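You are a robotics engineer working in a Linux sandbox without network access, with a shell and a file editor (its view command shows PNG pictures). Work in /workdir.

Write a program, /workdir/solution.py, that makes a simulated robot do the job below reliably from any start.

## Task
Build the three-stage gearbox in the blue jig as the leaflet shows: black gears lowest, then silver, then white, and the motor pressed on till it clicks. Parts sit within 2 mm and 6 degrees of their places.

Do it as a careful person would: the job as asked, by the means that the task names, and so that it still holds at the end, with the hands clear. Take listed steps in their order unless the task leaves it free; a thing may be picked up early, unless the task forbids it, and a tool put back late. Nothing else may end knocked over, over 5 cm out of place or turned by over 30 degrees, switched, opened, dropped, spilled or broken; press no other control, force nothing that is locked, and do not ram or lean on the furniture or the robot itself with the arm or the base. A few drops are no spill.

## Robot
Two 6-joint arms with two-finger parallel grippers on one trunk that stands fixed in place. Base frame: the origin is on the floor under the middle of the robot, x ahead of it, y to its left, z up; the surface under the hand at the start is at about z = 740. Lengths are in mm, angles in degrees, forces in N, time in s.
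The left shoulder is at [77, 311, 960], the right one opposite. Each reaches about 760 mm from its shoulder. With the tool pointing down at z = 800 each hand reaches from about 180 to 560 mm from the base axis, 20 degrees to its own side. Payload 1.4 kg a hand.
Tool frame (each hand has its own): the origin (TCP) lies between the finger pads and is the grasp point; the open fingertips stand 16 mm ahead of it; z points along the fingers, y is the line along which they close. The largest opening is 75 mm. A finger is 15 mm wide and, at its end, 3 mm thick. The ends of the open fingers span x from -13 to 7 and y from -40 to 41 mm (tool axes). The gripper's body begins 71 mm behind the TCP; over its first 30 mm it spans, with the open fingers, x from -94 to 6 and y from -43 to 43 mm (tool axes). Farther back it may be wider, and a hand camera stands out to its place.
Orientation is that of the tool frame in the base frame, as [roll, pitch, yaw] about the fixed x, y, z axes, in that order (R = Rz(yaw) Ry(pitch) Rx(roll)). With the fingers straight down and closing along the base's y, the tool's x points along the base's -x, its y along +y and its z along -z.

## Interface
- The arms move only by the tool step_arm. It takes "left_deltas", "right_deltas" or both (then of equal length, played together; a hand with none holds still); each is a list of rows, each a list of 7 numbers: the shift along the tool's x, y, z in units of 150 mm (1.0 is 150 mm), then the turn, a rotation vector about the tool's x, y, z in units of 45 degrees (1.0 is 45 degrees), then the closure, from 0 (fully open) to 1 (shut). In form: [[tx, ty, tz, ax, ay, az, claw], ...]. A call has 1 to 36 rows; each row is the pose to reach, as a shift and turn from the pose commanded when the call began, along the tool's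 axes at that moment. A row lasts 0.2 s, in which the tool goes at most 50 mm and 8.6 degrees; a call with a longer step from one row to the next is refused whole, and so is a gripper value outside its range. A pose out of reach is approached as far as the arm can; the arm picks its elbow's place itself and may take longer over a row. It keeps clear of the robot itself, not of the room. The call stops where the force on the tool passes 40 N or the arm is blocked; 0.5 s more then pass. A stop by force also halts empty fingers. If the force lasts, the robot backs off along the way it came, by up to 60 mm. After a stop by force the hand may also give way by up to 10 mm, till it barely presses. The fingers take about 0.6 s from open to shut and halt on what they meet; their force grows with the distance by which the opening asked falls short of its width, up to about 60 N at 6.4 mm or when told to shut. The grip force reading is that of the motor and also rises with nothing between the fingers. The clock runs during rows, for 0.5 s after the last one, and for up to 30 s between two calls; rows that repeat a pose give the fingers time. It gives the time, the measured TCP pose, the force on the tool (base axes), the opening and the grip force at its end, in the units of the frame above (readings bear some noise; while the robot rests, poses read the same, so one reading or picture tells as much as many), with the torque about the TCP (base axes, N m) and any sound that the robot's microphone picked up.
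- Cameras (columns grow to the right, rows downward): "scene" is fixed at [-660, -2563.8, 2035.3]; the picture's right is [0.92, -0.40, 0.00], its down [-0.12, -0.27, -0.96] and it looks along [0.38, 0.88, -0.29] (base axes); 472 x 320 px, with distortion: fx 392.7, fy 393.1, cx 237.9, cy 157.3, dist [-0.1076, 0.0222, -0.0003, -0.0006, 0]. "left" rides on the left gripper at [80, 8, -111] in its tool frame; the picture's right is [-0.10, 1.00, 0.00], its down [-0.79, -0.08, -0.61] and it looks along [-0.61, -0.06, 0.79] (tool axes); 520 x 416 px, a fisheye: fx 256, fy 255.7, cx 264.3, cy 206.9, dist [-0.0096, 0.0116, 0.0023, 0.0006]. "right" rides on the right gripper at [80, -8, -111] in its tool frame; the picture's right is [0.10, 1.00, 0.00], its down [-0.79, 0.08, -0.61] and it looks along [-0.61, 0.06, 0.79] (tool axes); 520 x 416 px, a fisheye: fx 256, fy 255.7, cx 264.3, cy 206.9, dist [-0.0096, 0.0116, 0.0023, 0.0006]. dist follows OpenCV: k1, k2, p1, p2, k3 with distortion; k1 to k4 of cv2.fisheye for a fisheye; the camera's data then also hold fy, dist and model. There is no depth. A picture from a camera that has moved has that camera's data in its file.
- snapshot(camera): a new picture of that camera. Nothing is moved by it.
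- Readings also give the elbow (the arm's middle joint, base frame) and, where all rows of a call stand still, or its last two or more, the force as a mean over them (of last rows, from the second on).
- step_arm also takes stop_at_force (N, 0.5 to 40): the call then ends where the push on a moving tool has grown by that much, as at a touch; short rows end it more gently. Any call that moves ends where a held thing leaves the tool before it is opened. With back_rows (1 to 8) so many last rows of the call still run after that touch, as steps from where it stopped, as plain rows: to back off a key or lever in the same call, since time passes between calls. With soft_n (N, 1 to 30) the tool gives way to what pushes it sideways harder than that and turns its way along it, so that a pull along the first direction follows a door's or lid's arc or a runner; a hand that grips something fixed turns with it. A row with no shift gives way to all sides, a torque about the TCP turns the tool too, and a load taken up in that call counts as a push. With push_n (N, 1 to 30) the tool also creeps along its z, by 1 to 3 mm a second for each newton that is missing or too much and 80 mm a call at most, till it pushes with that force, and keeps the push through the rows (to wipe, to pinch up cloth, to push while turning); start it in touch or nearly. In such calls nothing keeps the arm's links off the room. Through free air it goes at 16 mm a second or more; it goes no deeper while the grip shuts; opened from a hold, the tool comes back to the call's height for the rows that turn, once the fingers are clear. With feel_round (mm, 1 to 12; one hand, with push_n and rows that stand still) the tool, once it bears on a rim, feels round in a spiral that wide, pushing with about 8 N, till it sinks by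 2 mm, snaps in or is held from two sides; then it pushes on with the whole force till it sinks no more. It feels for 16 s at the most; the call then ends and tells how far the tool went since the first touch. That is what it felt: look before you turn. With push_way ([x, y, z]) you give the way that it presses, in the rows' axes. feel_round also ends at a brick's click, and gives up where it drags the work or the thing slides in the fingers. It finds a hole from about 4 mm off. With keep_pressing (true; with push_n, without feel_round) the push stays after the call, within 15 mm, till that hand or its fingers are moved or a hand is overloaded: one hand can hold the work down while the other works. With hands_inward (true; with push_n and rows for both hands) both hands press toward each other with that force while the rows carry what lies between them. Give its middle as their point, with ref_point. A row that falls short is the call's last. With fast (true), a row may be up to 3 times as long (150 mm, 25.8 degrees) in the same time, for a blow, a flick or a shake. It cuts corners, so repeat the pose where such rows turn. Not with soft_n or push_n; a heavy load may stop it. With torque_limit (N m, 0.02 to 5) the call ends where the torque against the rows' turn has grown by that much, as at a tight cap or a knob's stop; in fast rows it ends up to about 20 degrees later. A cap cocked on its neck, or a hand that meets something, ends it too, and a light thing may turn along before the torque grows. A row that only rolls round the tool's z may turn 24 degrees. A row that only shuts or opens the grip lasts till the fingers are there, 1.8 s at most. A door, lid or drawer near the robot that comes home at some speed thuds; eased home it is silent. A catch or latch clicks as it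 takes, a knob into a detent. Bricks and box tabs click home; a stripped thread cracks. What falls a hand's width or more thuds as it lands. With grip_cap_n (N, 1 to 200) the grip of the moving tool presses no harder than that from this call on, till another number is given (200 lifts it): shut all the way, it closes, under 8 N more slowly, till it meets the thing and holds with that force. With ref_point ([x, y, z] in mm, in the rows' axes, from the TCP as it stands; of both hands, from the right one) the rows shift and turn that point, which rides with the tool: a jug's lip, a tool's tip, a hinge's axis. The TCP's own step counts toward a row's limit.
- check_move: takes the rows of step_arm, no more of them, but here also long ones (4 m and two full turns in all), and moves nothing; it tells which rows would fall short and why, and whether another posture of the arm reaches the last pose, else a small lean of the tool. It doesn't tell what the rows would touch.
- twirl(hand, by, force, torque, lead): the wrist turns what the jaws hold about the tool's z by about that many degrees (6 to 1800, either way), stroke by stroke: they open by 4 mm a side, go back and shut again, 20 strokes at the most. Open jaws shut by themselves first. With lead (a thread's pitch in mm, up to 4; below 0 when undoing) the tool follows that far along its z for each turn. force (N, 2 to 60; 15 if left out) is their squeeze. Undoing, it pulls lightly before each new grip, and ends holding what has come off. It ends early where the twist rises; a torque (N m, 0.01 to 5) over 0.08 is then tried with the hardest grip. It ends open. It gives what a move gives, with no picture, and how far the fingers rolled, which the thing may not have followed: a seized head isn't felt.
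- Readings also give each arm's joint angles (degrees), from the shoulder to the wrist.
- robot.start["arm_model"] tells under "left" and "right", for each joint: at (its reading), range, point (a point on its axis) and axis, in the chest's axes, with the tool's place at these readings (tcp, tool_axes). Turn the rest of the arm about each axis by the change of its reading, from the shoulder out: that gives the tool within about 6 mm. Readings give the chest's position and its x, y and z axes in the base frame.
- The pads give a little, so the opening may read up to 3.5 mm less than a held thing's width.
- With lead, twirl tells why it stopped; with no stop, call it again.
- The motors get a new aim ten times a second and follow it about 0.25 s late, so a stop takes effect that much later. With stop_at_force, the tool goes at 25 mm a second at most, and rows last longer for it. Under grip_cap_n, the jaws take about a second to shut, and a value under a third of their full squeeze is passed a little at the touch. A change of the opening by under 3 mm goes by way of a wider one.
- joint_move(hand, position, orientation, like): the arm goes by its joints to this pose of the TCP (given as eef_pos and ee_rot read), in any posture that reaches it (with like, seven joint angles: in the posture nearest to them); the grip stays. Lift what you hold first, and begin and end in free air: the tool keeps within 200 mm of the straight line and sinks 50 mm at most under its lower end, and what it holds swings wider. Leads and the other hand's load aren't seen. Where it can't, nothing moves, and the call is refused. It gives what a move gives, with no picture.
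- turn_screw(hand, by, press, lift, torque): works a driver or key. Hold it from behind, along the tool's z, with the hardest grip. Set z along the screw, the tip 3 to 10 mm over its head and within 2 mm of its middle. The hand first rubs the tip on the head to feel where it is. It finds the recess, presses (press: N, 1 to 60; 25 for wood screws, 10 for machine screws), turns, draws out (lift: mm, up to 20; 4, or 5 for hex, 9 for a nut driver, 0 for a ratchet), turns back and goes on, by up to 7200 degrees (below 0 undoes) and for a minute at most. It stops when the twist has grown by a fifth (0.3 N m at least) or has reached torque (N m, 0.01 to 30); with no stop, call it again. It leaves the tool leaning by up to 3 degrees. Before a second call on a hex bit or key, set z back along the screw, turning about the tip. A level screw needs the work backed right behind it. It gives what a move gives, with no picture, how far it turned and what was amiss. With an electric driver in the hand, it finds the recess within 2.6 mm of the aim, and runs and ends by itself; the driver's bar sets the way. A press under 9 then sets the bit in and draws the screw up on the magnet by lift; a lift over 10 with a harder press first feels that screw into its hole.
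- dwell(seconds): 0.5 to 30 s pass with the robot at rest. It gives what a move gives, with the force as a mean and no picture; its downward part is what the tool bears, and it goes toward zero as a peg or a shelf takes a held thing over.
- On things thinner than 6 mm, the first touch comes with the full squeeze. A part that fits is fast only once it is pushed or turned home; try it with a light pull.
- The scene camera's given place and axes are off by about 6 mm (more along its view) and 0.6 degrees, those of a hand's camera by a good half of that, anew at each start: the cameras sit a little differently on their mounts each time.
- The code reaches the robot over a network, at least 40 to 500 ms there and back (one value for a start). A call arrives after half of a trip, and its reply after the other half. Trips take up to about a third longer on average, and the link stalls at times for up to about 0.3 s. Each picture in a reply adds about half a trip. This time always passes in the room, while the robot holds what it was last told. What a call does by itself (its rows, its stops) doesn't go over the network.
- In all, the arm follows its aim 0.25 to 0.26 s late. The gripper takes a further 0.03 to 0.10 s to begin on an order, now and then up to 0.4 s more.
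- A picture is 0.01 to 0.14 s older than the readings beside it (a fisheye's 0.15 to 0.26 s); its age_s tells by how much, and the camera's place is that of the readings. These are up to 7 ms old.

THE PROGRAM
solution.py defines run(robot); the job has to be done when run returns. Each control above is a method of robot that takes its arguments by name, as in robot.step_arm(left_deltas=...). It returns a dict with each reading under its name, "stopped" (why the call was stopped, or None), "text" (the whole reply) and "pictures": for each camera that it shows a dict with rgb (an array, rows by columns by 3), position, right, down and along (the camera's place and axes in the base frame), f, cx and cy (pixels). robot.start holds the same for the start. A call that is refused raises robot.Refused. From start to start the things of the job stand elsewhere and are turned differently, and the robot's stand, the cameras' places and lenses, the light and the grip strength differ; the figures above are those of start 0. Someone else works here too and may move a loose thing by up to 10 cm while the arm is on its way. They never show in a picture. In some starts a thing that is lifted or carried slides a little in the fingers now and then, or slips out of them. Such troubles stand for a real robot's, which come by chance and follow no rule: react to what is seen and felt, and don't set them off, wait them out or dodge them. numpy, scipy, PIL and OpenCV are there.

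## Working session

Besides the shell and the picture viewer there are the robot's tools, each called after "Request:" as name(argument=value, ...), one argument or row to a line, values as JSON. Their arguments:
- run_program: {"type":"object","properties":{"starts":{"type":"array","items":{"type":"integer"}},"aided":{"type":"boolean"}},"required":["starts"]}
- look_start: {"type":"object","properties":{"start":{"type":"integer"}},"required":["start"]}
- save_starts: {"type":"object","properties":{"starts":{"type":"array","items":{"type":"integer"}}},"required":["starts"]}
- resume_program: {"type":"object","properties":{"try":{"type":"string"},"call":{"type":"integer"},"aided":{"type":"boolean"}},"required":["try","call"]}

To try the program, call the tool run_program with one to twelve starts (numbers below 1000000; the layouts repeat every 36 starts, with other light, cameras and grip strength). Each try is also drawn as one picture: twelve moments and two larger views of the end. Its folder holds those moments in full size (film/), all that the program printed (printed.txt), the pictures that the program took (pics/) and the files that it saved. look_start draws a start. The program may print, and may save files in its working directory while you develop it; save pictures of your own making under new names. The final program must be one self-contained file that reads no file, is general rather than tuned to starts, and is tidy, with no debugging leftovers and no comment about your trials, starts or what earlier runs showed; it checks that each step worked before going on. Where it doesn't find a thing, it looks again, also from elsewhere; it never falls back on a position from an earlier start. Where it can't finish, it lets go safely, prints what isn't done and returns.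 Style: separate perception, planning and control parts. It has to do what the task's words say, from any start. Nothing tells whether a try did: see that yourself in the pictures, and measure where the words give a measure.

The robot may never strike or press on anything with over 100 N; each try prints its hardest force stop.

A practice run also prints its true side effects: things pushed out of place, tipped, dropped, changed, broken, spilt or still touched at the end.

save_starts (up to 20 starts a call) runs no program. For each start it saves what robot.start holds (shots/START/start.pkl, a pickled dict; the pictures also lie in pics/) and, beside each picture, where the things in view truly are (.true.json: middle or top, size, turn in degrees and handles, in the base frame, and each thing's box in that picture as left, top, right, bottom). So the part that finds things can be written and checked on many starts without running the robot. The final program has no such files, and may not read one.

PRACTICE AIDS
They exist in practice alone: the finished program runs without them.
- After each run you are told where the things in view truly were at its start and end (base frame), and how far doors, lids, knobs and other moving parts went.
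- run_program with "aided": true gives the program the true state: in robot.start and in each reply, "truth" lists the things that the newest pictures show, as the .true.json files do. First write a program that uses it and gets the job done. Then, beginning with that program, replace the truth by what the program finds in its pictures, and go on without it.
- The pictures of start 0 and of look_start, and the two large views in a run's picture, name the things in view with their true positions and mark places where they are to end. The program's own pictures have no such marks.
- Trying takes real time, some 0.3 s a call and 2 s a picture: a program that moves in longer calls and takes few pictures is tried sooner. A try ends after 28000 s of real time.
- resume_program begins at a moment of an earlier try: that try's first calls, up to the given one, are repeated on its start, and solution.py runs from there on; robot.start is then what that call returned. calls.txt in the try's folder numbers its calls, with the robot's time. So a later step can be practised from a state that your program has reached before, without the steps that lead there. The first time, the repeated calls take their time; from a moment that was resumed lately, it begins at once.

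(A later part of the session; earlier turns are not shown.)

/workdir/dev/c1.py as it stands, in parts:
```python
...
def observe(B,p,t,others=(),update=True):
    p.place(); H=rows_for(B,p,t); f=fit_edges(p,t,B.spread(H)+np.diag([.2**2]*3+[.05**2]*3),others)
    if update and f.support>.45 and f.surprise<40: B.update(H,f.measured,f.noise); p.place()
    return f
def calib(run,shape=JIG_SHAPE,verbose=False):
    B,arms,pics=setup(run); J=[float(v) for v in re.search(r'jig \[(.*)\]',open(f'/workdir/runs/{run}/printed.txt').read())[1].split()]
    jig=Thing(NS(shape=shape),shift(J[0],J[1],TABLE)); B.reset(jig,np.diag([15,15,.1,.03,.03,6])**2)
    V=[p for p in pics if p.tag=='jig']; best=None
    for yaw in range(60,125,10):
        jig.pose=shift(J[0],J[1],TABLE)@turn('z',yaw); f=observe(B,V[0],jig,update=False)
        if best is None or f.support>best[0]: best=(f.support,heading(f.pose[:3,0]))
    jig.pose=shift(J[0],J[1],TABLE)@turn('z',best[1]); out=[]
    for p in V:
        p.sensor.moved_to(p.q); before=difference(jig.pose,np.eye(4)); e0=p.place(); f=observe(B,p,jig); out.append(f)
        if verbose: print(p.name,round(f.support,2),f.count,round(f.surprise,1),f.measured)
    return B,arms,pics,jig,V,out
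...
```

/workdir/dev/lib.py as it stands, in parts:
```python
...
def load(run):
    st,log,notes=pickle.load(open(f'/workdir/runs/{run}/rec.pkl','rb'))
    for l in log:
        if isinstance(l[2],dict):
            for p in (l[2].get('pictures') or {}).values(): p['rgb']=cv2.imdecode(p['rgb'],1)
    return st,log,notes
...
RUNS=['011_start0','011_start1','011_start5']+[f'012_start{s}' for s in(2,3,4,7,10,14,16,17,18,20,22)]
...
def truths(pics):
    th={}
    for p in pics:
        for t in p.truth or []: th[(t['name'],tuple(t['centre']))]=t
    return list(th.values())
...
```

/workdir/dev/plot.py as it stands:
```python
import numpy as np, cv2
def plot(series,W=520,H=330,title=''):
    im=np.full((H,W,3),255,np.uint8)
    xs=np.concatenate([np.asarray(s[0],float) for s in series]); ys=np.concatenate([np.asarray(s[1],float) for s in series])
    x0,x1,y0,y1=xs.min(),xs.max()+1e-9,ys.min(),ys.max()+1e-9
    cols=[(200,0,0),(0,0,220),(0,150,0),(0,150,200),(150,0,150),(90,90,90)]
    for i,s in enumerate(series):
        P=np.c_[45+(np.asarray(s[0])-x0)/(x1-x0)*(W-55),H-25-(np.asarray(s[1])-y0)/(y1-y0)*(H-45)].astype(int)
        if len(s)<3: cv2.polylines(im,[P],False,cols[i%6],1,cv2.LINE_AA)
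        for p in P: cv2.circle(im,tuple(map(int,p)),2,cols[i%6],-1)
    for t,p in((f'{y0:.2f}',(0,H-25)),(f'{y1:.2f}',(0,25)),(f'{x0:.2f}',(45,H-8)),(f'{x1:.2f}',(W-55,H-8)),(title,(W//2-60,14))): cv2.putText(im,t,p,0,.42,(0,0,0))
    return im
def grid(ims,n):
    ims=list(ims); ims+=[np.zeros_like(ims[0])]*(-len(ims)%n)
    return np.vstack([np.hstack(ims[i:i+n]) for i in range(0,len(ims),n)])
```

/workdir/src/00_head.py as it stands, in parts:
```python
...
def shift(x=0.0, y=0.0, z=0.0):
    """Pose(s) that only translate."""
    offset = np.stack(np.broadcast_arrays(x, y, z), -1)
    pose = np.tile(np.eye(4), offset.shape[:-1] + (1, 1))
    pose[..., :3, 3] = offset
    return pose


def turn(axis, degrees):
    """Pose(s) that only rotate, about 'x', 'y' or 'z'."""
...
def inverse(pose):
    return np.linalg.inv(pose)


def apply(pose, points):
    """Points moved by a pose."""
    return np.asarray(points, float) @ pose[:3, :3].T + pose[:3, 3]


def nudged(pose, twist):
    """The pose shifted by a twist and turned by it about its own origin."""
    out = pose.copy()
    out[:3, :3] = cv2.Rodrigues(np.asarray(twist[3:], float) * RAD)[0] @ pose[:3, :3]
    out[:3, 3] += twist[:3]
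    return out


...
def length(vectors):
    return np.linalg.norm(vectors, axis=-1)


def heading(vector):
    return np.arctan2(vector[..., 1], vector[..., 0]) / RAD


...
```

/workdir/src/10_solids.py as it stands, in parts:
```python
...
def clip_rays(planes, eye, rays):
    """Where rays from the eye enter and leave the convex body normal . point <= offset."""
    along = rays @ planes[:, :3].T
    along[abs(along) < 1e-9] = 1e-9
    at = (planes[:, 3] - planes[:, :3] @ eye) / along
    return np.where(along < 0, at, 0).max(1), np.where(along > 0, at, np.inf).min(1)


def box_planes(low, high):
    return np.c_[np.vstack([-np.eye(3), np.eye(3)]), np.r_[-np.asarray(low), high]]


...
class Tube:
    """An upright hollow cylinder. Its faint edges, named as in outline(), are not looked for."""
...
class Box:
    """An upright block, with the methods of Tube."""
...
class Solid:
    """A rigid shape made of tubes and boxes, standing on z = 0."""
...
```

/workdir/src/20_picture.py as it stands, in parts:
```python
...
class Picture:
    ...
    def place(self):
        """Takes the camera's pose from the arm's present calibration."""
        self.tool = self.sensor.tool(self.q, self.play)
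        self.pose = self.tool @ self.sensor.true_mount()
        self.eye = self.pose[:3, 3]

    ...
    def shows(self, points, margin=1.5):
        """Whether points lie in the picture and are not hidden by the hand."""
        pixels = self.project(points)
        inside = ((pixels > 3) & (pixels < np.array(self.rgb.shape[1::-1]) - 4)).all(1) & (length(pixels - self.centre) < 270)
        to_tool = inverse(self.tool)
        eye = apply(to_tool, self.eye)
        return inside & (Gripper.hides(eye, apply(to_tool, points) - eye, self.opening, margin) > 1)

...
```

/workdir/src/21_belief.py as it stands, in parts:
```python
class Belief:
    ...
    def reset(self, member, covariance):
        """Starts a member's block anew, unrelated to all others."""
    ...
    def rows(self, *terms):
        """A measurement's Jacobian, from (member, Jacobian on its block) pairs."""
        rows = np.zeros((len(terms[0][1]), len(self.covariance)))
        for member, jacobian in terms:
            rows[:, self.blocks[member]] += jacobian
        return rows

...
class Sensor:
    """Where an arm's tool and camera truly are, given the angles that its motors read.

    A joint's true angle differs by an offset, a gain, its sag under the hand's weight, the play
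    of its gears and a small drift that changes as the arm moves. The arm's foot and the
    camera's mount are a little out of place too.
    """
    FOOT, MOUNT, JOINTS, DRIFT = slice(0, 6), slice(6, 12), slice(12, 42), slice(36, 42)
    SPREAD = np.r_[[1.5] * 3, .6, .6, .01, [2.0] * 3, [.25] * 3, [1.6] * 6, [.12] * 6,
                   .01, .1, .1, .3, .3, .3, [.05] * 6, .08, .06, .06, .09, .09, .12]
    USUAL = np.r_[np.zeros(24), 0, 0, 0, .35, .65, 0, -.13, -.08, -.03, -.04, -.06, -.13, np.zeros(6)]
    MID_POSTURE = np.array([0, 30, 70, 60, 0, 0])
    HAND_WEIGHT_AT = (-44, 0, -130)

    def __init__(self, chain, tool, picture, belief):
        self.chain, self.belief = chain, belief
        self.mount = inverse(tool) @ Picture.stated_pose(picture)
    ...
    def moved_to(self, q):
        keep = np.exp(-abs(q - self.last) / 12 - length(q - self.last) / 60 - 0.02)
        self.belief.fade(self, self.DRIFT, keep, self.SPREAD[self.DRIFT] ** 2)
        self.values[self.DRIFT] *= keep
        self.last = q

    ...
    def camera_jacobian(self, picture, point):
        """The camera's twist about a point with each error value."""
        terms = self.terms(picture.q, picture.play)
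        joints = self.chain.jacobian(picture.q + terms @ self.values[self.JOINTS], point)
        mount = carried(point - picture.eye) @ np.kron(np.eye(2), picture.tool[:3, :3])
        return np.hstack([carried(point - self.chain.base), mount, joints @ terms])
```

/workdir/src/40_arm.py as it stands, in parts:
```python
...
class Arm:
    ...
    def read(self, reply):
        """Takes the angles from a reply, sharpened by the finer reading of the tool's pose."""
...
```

View /workdir/view/a.png

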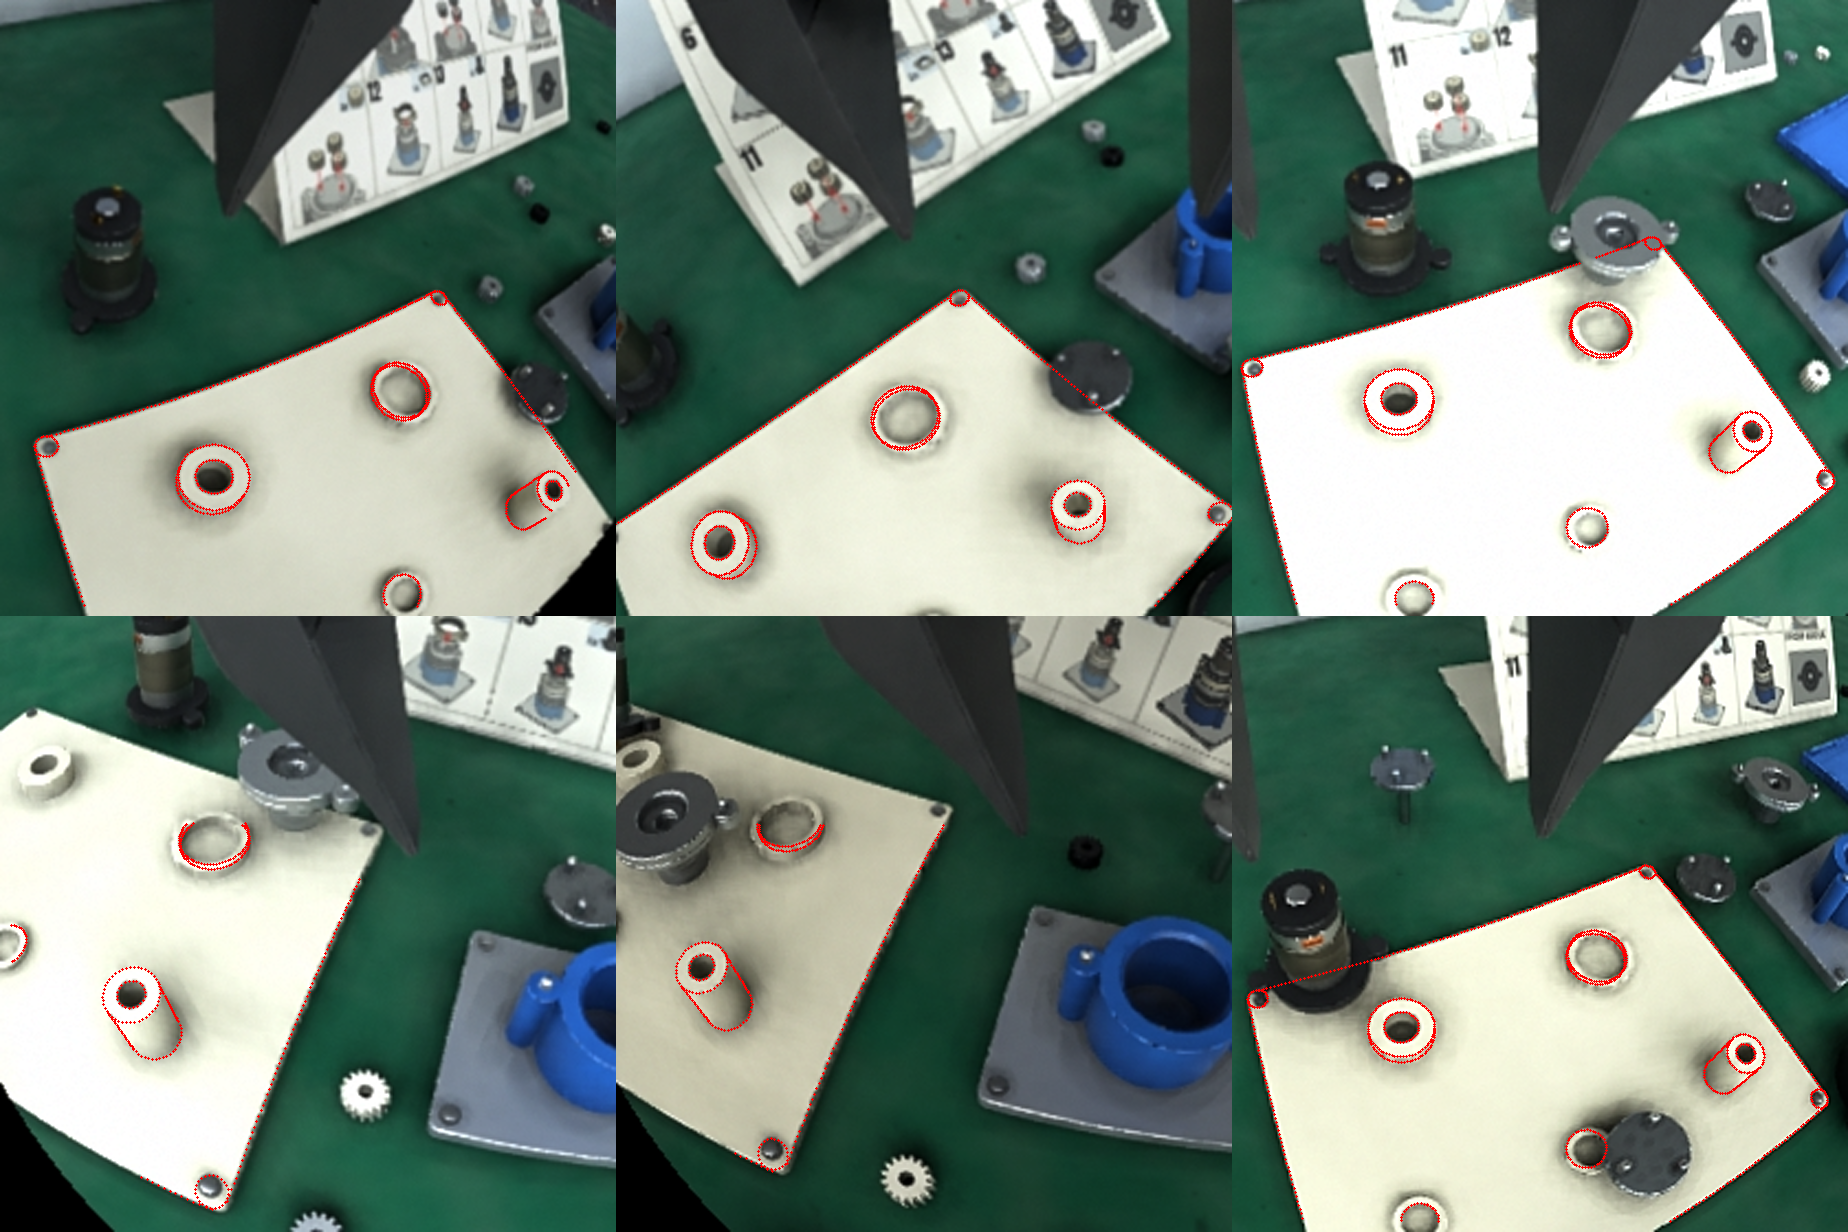

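View /workdir/view/b.png

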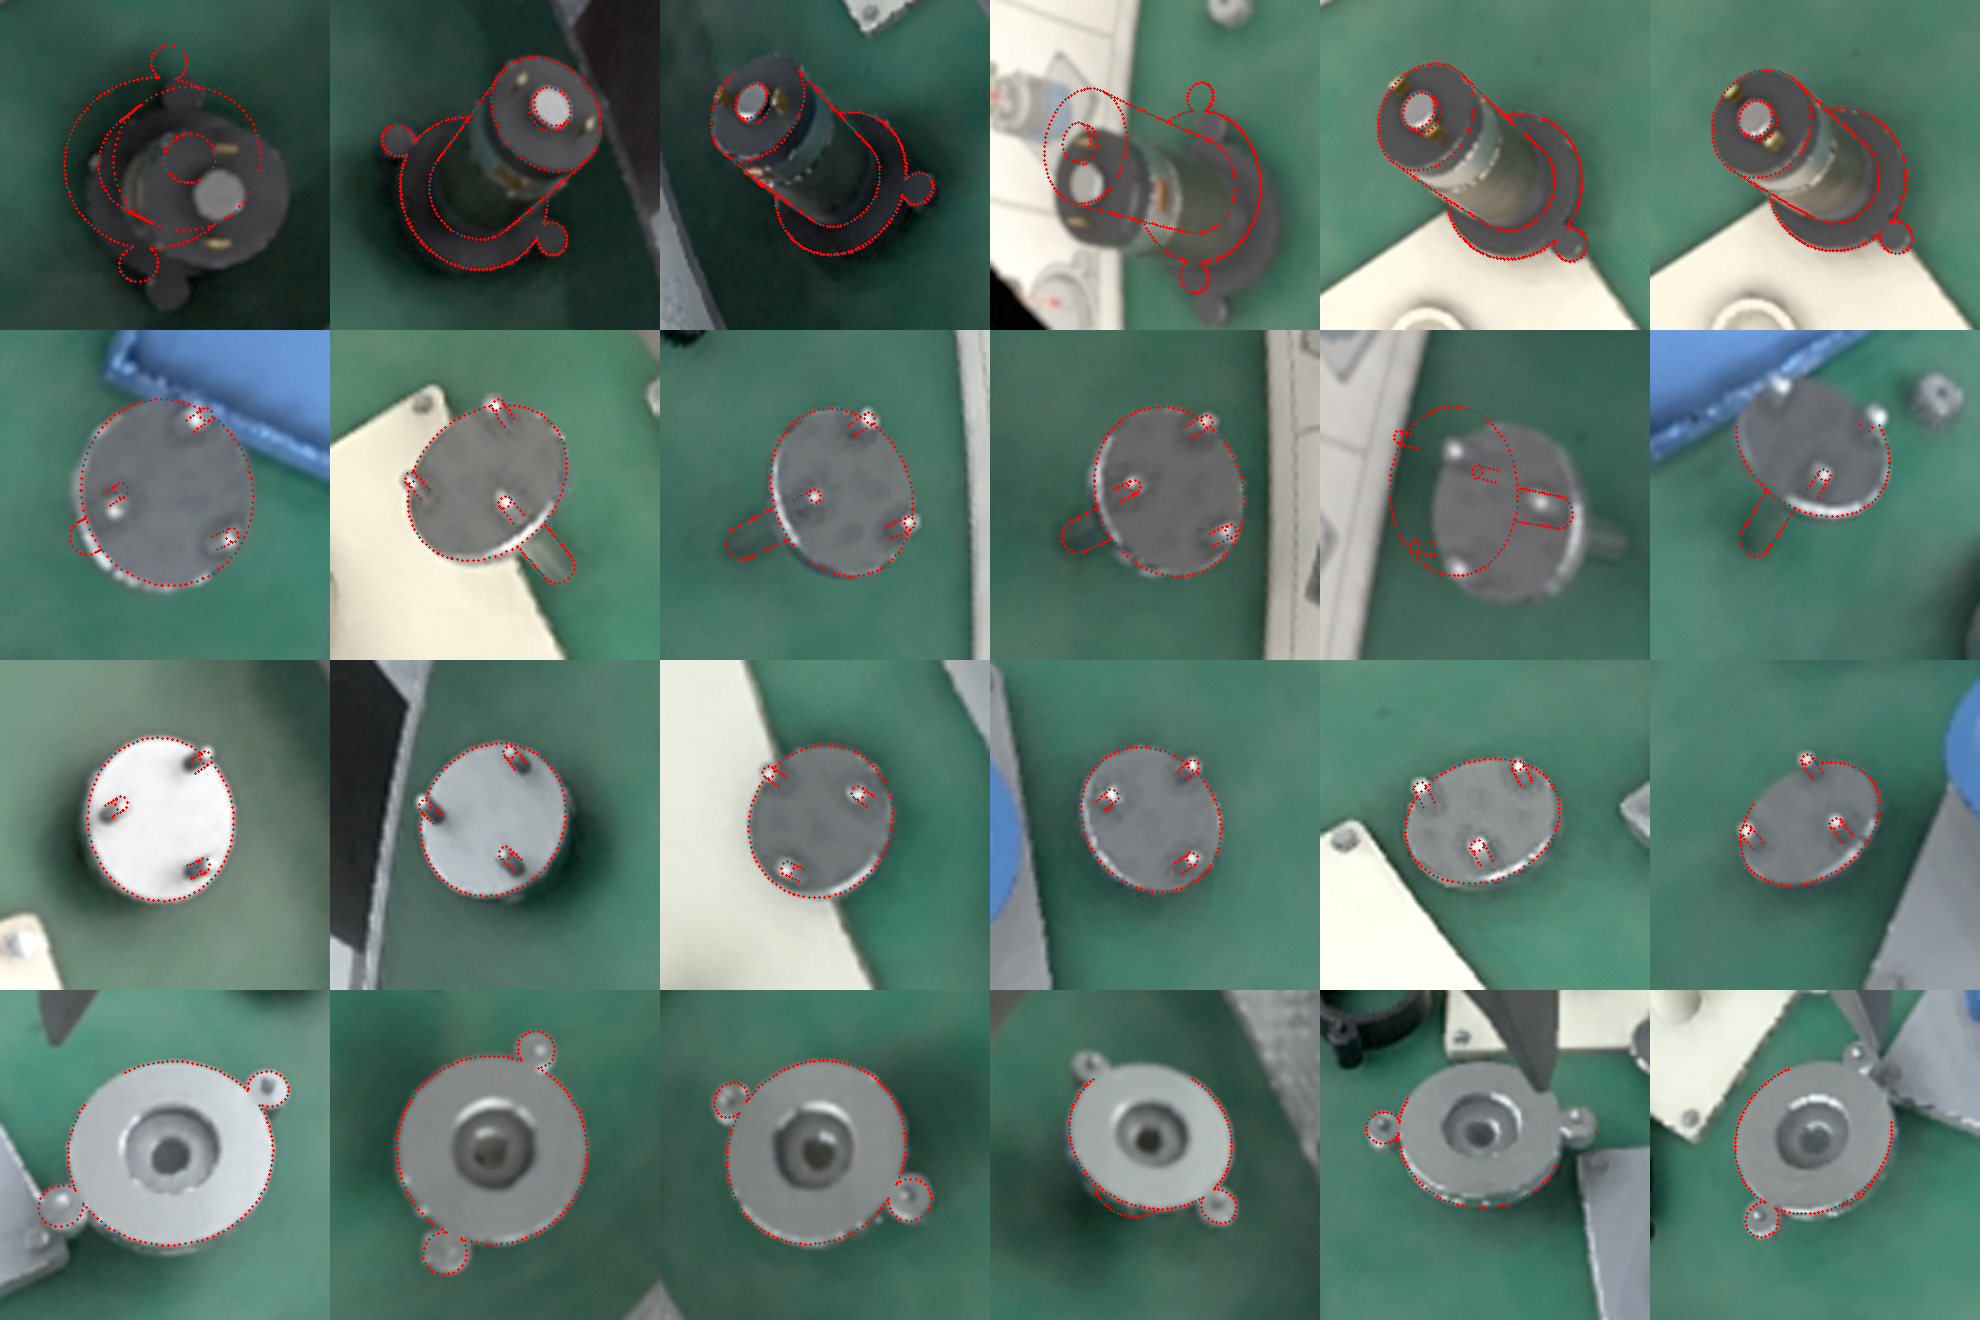

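```bash
cd /workdir; cat > src/11_things.py <<'E'


EAR, PIN_CIRCLE, PIN_LENGTH, DOWEL_LENGTH = 34.5, 16.0, 9.5, 5.5
PIN_ANGLES = (0.0, 120.0, 240.0)
ALL_FAINT = ('top', 'foot', 'mouth', 'floor', 'flank')


def ears(material, bottom, top, dowel='steel', faint=()):
    """The two ears of a housing part, along x, with their dowels."""
    pieces = [Tube(material, 0, 6.1, bottom, top, x, faint=faint) for x in (-EAR, EAR)]
    return pieces + [Tube(dowel, 0, 2, top, top + DOWEL_LENGTH, x, faint=ALL_FAINT) for x in (-EAR, EAR) if dowel]


def pinned_disc(top):
    """The disc of the spindle or a carrier, with its three pins."""
    pins = [Tube('pin', 0, 1.8, top, top + PIN_LENGTH - 1, *turn('z', a)[:2, 0] * PIN_CIRCLE, faint=('foot',))
            for a in PIN_ANGLES]
    return [Tube('steel', 0, 21.5, top - 4, top, faint=('foot', 'flank')), *pins]


@dataclass(eq=False)
class Kind:
    """A sort of thing. Its shape repeats every period degrees about its axis (0: it is round)."""
    name: str
    shape: Solid
    period: float
    count: int = 1


def planet(colour):
    return Kind(f'{colour} planet', Solid(Tube(colour, 2.5, 8.2, 0, 9.6, faint=('floor',))), 0, 3)


def ring(colour, height, dowel):
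    return Kind(f'{colour} ring', Solid(Tube(colour, 23.3, 29, 0, height), *ears(colour, 0, height, dowel)), 180)


JIG = Kind('jig', Solid(Tube('blue', 21.6, 29, 8, 47, faint=('floor',)), *ears('blue', 8, 47),
                        Box('grey', 63, 49, 0, 8, faint=('foot',))), 180)
KIT_PLATE = Kind('kit plate', Solid(
    Box('cream', 137.5, 101.2, 0, 6, faint=('foot',)),
    Tube('cream', 5.4, 11, 6, 35.6, -87, 48.6, ('foot', 'floor', 'flank')),
    Tube('cream', 8.9, 17.3, 6, 14, 61, -50.8, ('foot', 'floor', 'flank')),
    Tube('cream', 16, 20, 6, 11, -61, -51.5, ALL_FAINT),
    *[Tube('cream', 8, 12, 6, 9, x, 48, ALL_FAINT) for x in (0, 87)],
    *[Tube('steel', 0, 5, 6, 7.5, x, y, ALL_FAINT) for x in (-131.5, 131.5) for y in (-95.3, 95.3)]), 360)
TRAY = Kind('tray', Solid(Box('blue', 100, 80, 0, 4, faint=ALL_FAINT),
                          *[Box('blue', 1.5, 80, 4, 12, x, 0, ('foot',)) for x in (-98.5, 98.5)],
                          *[Box('blue', 100, 1.5, 4, 12, 0, y, ('foot',)) for y in (-78.5, 78.5)]), 180)
LEAFLET = Kind('leaflet', Solid(*[Box('paper', 6, 210, 15 * k, 15 * k + 22, 11 * k - 91, 0, ALL_FAINT) for k in range(17)]), 360)

COVER = Kind('cover', Solid(Tube('silver', 13, 29, 27, 33, faint=('foot', 'floor', 'flank')),
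                            Tube('silver', 13, 18, 22, 27, faint=ALL_FAINT),
                            Tube('silver', 6, 14.8, 0, 25, faint=('top', 'mouth', 'floor')),
                            *ears('silver', 27, 33, faint=('foot', 'flank'))), 180)
BEARING = Kind('bearing', Solid(Tube('steel', 11, 13, 0, 8, faint=('mouth', 'floor')),
                                Tube('red', 7.3, 11, 0, 8, faint=('foot', 'floor', 'flank')),
                                Tube('steel', 5, 7.3, 0, 8, faint=ALL_FAINT)), 0)
SPINDLE = Kind('spindle', Solid(*pinned_disc(50.5), Tube('shaft', 0, 5, 0, 46.5, faint=('top', 'foot'))), 120)
CARRIER = Kind('carrier', Solid(*pinned_disc(14.2), Tube('shaft', 0, 7.8, 0, 10.2, faint=ALL_FAINT)), 120, 2)
MOTOR = Kind('motor', Solid(Tube('black', 0, 29, 9.5, 14.5, faint=('foot', 'flank')),
                            Tube('olive', 0, 18.2, 14.5, 62, faint=('top', 'foot')),
                            Tube('black', 0, 18.3, 62, 72, faint=('foot',)),
                            Tube('steel', 0, 6.1, 72, 75, faint=('foot', 'flank')),
                            Tube('shaft', 0, 7.8, 0, 9.5, faint=ALL_FAINT),
                            *ears('black', 9.5, 14.5, None, ('foot', 'flank'))), 180)
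PLANETS = [planet(colour) for colour in ('black', 'silver', 'white')]
RINGS = [ring('black', 17.3, 'steel'), ring('silver', 14.4, 'steel'), ring('white', 15.4, 'white')]
PARTS = [COVER, BEARING, SPINDLE, CARRIER, MOTOR, *PLANETS, *RINGS]


@dataclass(eq=False)
class Thing:
    """Something on the bench or in a hand, and where it is."""
    kind: Kind
    pose: np.ndarray

    def correct(self, twist):
        self.pose = nudged(self.pose, twist)

    def middle(self):
        return apply(self.pose, self.kind.shape.middle)


class Gripper:
    """The shape of a hand in its tool frame."""
    TIP = 16.0
    WIDEST = 75.0

    @classmethod
    def hides(cls, eye, rays, opening, margin=1.5):
        """How far along each ray from the hand's own camera the hand is met; infinite for a miss."""
        bodies = [box_planes((-97, -85, -200), (7, 85, -68))]
        for side in (-1, 1):
            bodies.append(np.array([[1, 0, 0, 7], [0, 0, 1, cls.TIP], [-.64, 0, .77, 14.2], [0, 0, -1, 70],
                                    [0, -side, 0, -opening / 2], [0, .93 * side, .37, .93 * (opening / 2 + 2) + 5.9]]))
        hits = [clip_rays(planes + (0, 0, 0, margin), eye, rays) for planes in bodies]
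        return np.min([np.where(enter < leave, enter, np.inf) for enter, leave in hits], 0)
E
python3 - <<'E'
p='/workdir/src/21_belief.py'; s=open(p).read()
s=s.replace("""[1.5] * 3, .6, .6, .01, [2.0] * 3, [.25] * 3, [1.6] * 6, [.12] * 6,""","""[1.5] * 3, .6, .6, .01, [2.2] * 3, [.25] * 3, 1.3, .9, .9, 2.2, 1.8, 2.2, [.12] * 6,""")
open(p,'w').write(s)
E
cd dev; sed -i 's/shape=JIG_SHAPE/shape=JIG.shape/' c1.py; cat >> lib.py <<'E'
KN={'gear cover':COVER,'ball bearing':BEARING,'output spindle':SPINDLE,'planet carrier':CARRIER,'geared motor':MOTOR,'gear tray':TRAY,'leaflet':LEAFLET,**{k.name+' gear':k for k in PLANETS+RINGS}}
def truth_thing(t):
    k=KN[t['name']]; return Thing(k,shift(*t['centre'][:2],t['foot_top_z'][0])@turn('z',t['yaw']+(90 if k in(SPINDLE,CARRIER,LEAFLET) else 0)))
def rows_for(B,p,t): return B.rows((t,np.eye(6)),(p.sensor,-p.sensor.camera_jacobian(p,t.pose[:3,3])))
E
cat > c7.py <<'E'
from c1 import *
out={}
for r in RUNS[int(sys.argv[1])::2]:
    B,arms,pics,jig,V,_=calib(r); jig.kind=JIG
    for a in arms.values(): B.reset(a.sensor,np.diag(Sensor.SPREAD**2)); a.sensor.values[12+6:]=Sensor.USUAL[18:]
    B.reset(jig,np.diag([15,15,.1,.03,.03,6])**2); obs=[]
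    things=[truth_thing(t) for t in truths(pics) if t['tilt']<1]
    for t in things: B.reset(t,np.diag([.4,.4,.3,.2,.2,1.5])**2)
    true={t:t.pose.copy() for t in things}
    for p in V:
        p.sensor.moved_to(p.q); f=observe(B,p,jig); obs.append((pics.index(p),'jig',None,inverse(p.pose)@f.pose,f))
    plate=Thing(KIT_PLATE,jig.pose@shift(258,-1)); B.reset(plate,np.diag([4,4,.1,.03,.03,1])**2)
    things=[jig,plate]+things; obs=[]
    for p in V+sorted([p for p in pics if p.tag=='survey'],key=lambda p:length(p.eye-jig.pose[:3,3])):
        p.sensor.moved_to(p.q); p.place()
        for t in sorted(things,key=lambda t:-t.kind.shape.radius):
            if t.kind in(TRAY,LEAFLET) or length(t.middle()-p.eye)>420 or (t is not plate and not p.shows(t.middle()[None])[0]): continue
            p.place(); C=p.pose.copy(); T=t.pose.copy()
            f=observe(B,p,t,[o for o in things if o is not t and o.kind is not LEAFLET and length(o.middle()-t.middle())<o.kind.shape.radius+t.kind.shape.radius+70])
            if f.count: obs.append(dict(pic=pics.index(p),arm=p.name,q=p.q,play=p.play,kind=t.kind.name,thing=things.index(t),C=C,T=T,true=true.get(t),measured=f.measured,noise=f.noise,support=f.support,surprise=f.surprise,count=f.count))
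    print(r,len(obs),'bad',sum(o['support']<.45 or o['surprise']>40 for o in obs),'median surprise',np.median([o['surprise'] for o in obs]).round(1),'plate',(inverse(jig.pose)@plate.pose)[:3,3],heading((inverse(jig.pose)@plate.pose)[:3,0]).round(2),'jig',jig.pose[:3,3])
    for a in arms.values(): a.sensor.values[36:]=0
    pickle.dump((obs,{n:a.sensor.values for n,a in arms.items()},jig.pose,plate.pose),open(f'obs_{r}.pkl','wb'))
E
python3 c7.py 0 & python3 c7.py 1; wait; python3 - <<'E'
from lib import *
D={r:pickle.load(open(f'obs_{r}.pkl','rb')) for r in RUNS}
pickle.dump({r:d[1:3] for r,d in D.items()},open('calibs.pkl','wb'))
V=np.array([[d[1][n] for n in('right','left')] for d in D.values()])
for nm,sl in(('foot',slice(0,6)),('mount',slice(6,12)),('off',slice(12,18)),('gain',slice(18,24)),('sag',slice(24,30)),('play',slice(30,36))): print(nm,V[:,0,sl].mean(0),V[:,1,sl].mean(0),V[:,:,sl].std(0).mean(0))
O=[o for d in D.values() for o in d[0]]
for k in sorted({o['kind'] for o in O}):
    S=[o for o in O if o['kind']==k]; print(k,len(S),'support',np.percentile([o['support'] for o in S],[10,50,90]),'surprise',np.percentile([o['surprise'] for o in S],[50,90]))
E
```

```text
011_start1 139 bad 5 median surprise 3.6 plate [257.99  -0.03  -0.73] -0.08 jig [ 425.64 -150.4   740.36]
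012_start2 138 bad 1 median surprise 2.8 plate [258.35   0.18  -0.7 ] 0.02 jig [ 475.75 -100.32  740.27]
012_start4 145 bad 1 median surprise 3.0 plate [258.12   0.32  -0.68] 0.12 jig [425.07  49.8  740.34]
012_start10 155 bad 3 median surprise 2.4 plate [257.75   0.03  -0.85] 0.02 jig [425.25  -0.16 740.39]
012_start16 148 bad 2 median surprise 3.0 plate [257.69   0.89  -0.46] 0.1 jig [475.47  50.07 740.34]
012_start18 129 bad 2 median surprise 4.2 plate [258.33   0.31  -0.65] 0.04 jig [ 525.48 -100.2   740.33]
012_start22 166 bad 7 median surprise 4.2 plate [257.31   0.48  -0.65] 0.03 jig [475.52  49.9  740.44]
011_start0 162 bad 32 median surprise 5.3 plate [257.35   0.38  -0.48] 0.01 jig [475.65   0.34 740.5 ]
011_start5 140 bad 4 median surprise 3.4 plate [258.09   0.31  -0.61] -0.01 jig [ 525.55 -100.37  740.22]
012_start3 149 bad 6 median surprise 3.7 plate [257.73   0.5   -0.58] 0.03 jig [525.55  -0.15 740.31]
012_start7 140 bad 103 median surprise 3.2 plate [258.4    0.23  -0.62] -0.09 jig [540.43 -60.56 740.18]
012_start14 150 bad 3 median surprise 2.9 plate [258.14   0.35  -0.78] 0.05 jig [ 475.53 -150.21  740.36]
012_start17 144 bad 6 median surprise 2.9 plate [257.68   0.34  -0.44] -0.03 jig [476.13  50.07 740.32]
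012_start20 149 bad 27 median surprise 4.7 plate [258.04   0.37  -0.6 ] 0.01 jig [424.45  50.42 740.32]
foot [ 3.63 -0.86 -1.62  0.12 -0.91 -0.  ] [ 1.89  0.74 -0.22  0.17 -0.93 -0.  ] [6.01 2.12 1.29 0.22 0.34 0.  ]
mount [ 1.75 -0.79 -0.49 -0.16 -0.2   0.06] [ 0.62 -0.43 -2.29 -0.2  -0.19 -0.  ] [2.7  1.8  3.85 0.18 0.19 0.08]
off [-0.08  1.04  0.27  0.51  0.07 -0.18] [-0.07  1.66 -0.8   0.74 -0.22  0.57] [0.49 0.67 0.48 2.13 1.14 2.09]
gain [-0.1   0.01 -0.06  0.01 -0.   -0.09] [ 0.04 -0.02  0.08  0.09 -0.01 -0.14] [0.11 0.04 0.07 0.05 0.01 0.06]
sag [ 0.   -0.03 -0.01  0.64  0.66  0.  ] [ 0.    0.04 -0.04  0.12  0.66 -0.  ] [0.   0.05 0.03 0.26 0.01 0.  ]
play [-0.16 -0.09 -0.03 -0.04 -0.07 -0.13] [-0.17 -0.09 -0.03 -0.09 -0.1  -0.13] [0.02 0.03 0.04 0.03 0.02 0.02]
bearing 46 support [0.22 0.45 0.62] surprise [ 5.37 13.13]
black planet 308 support [0.42 0.75 0.87] surprise [2.17 8.74]
black ring 126 support [0.55 0.73 0.86] surprise [ 5.39 14.4 ]
carrier 165 support [0.62 0.79 0.9 ] surprise [ 6.12 18.44]
cover 93 support [0.62 0.82 0.91] surprise [ 5.76 23.84]
jig 214 support [0.74 0.85 0.91] surprise [ 4.13 10.43]
kit plate 191 support [0.73 0.87 1.  ] surprise [ 5.11 24.67]
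motor 78 support [0.33 0.59 0.76] surprise [ 9.45 42.55]
silver planet 294 support [0.36 0.83 0.96] surprise [2.1  6.29]
silver ring 45 support [0.74 0.84 0.93] surprise [ 4.04 12.22]
spindle 111 support [0.62 0.76 0.84] surprise [ 4.89 14.58]
white planet 322 support [0.44 0.88 0.98] surprise [2.1  5.24]
white ring 61 support [0.85 0.91 0.96] surprise [ 4.46 13.56]
```

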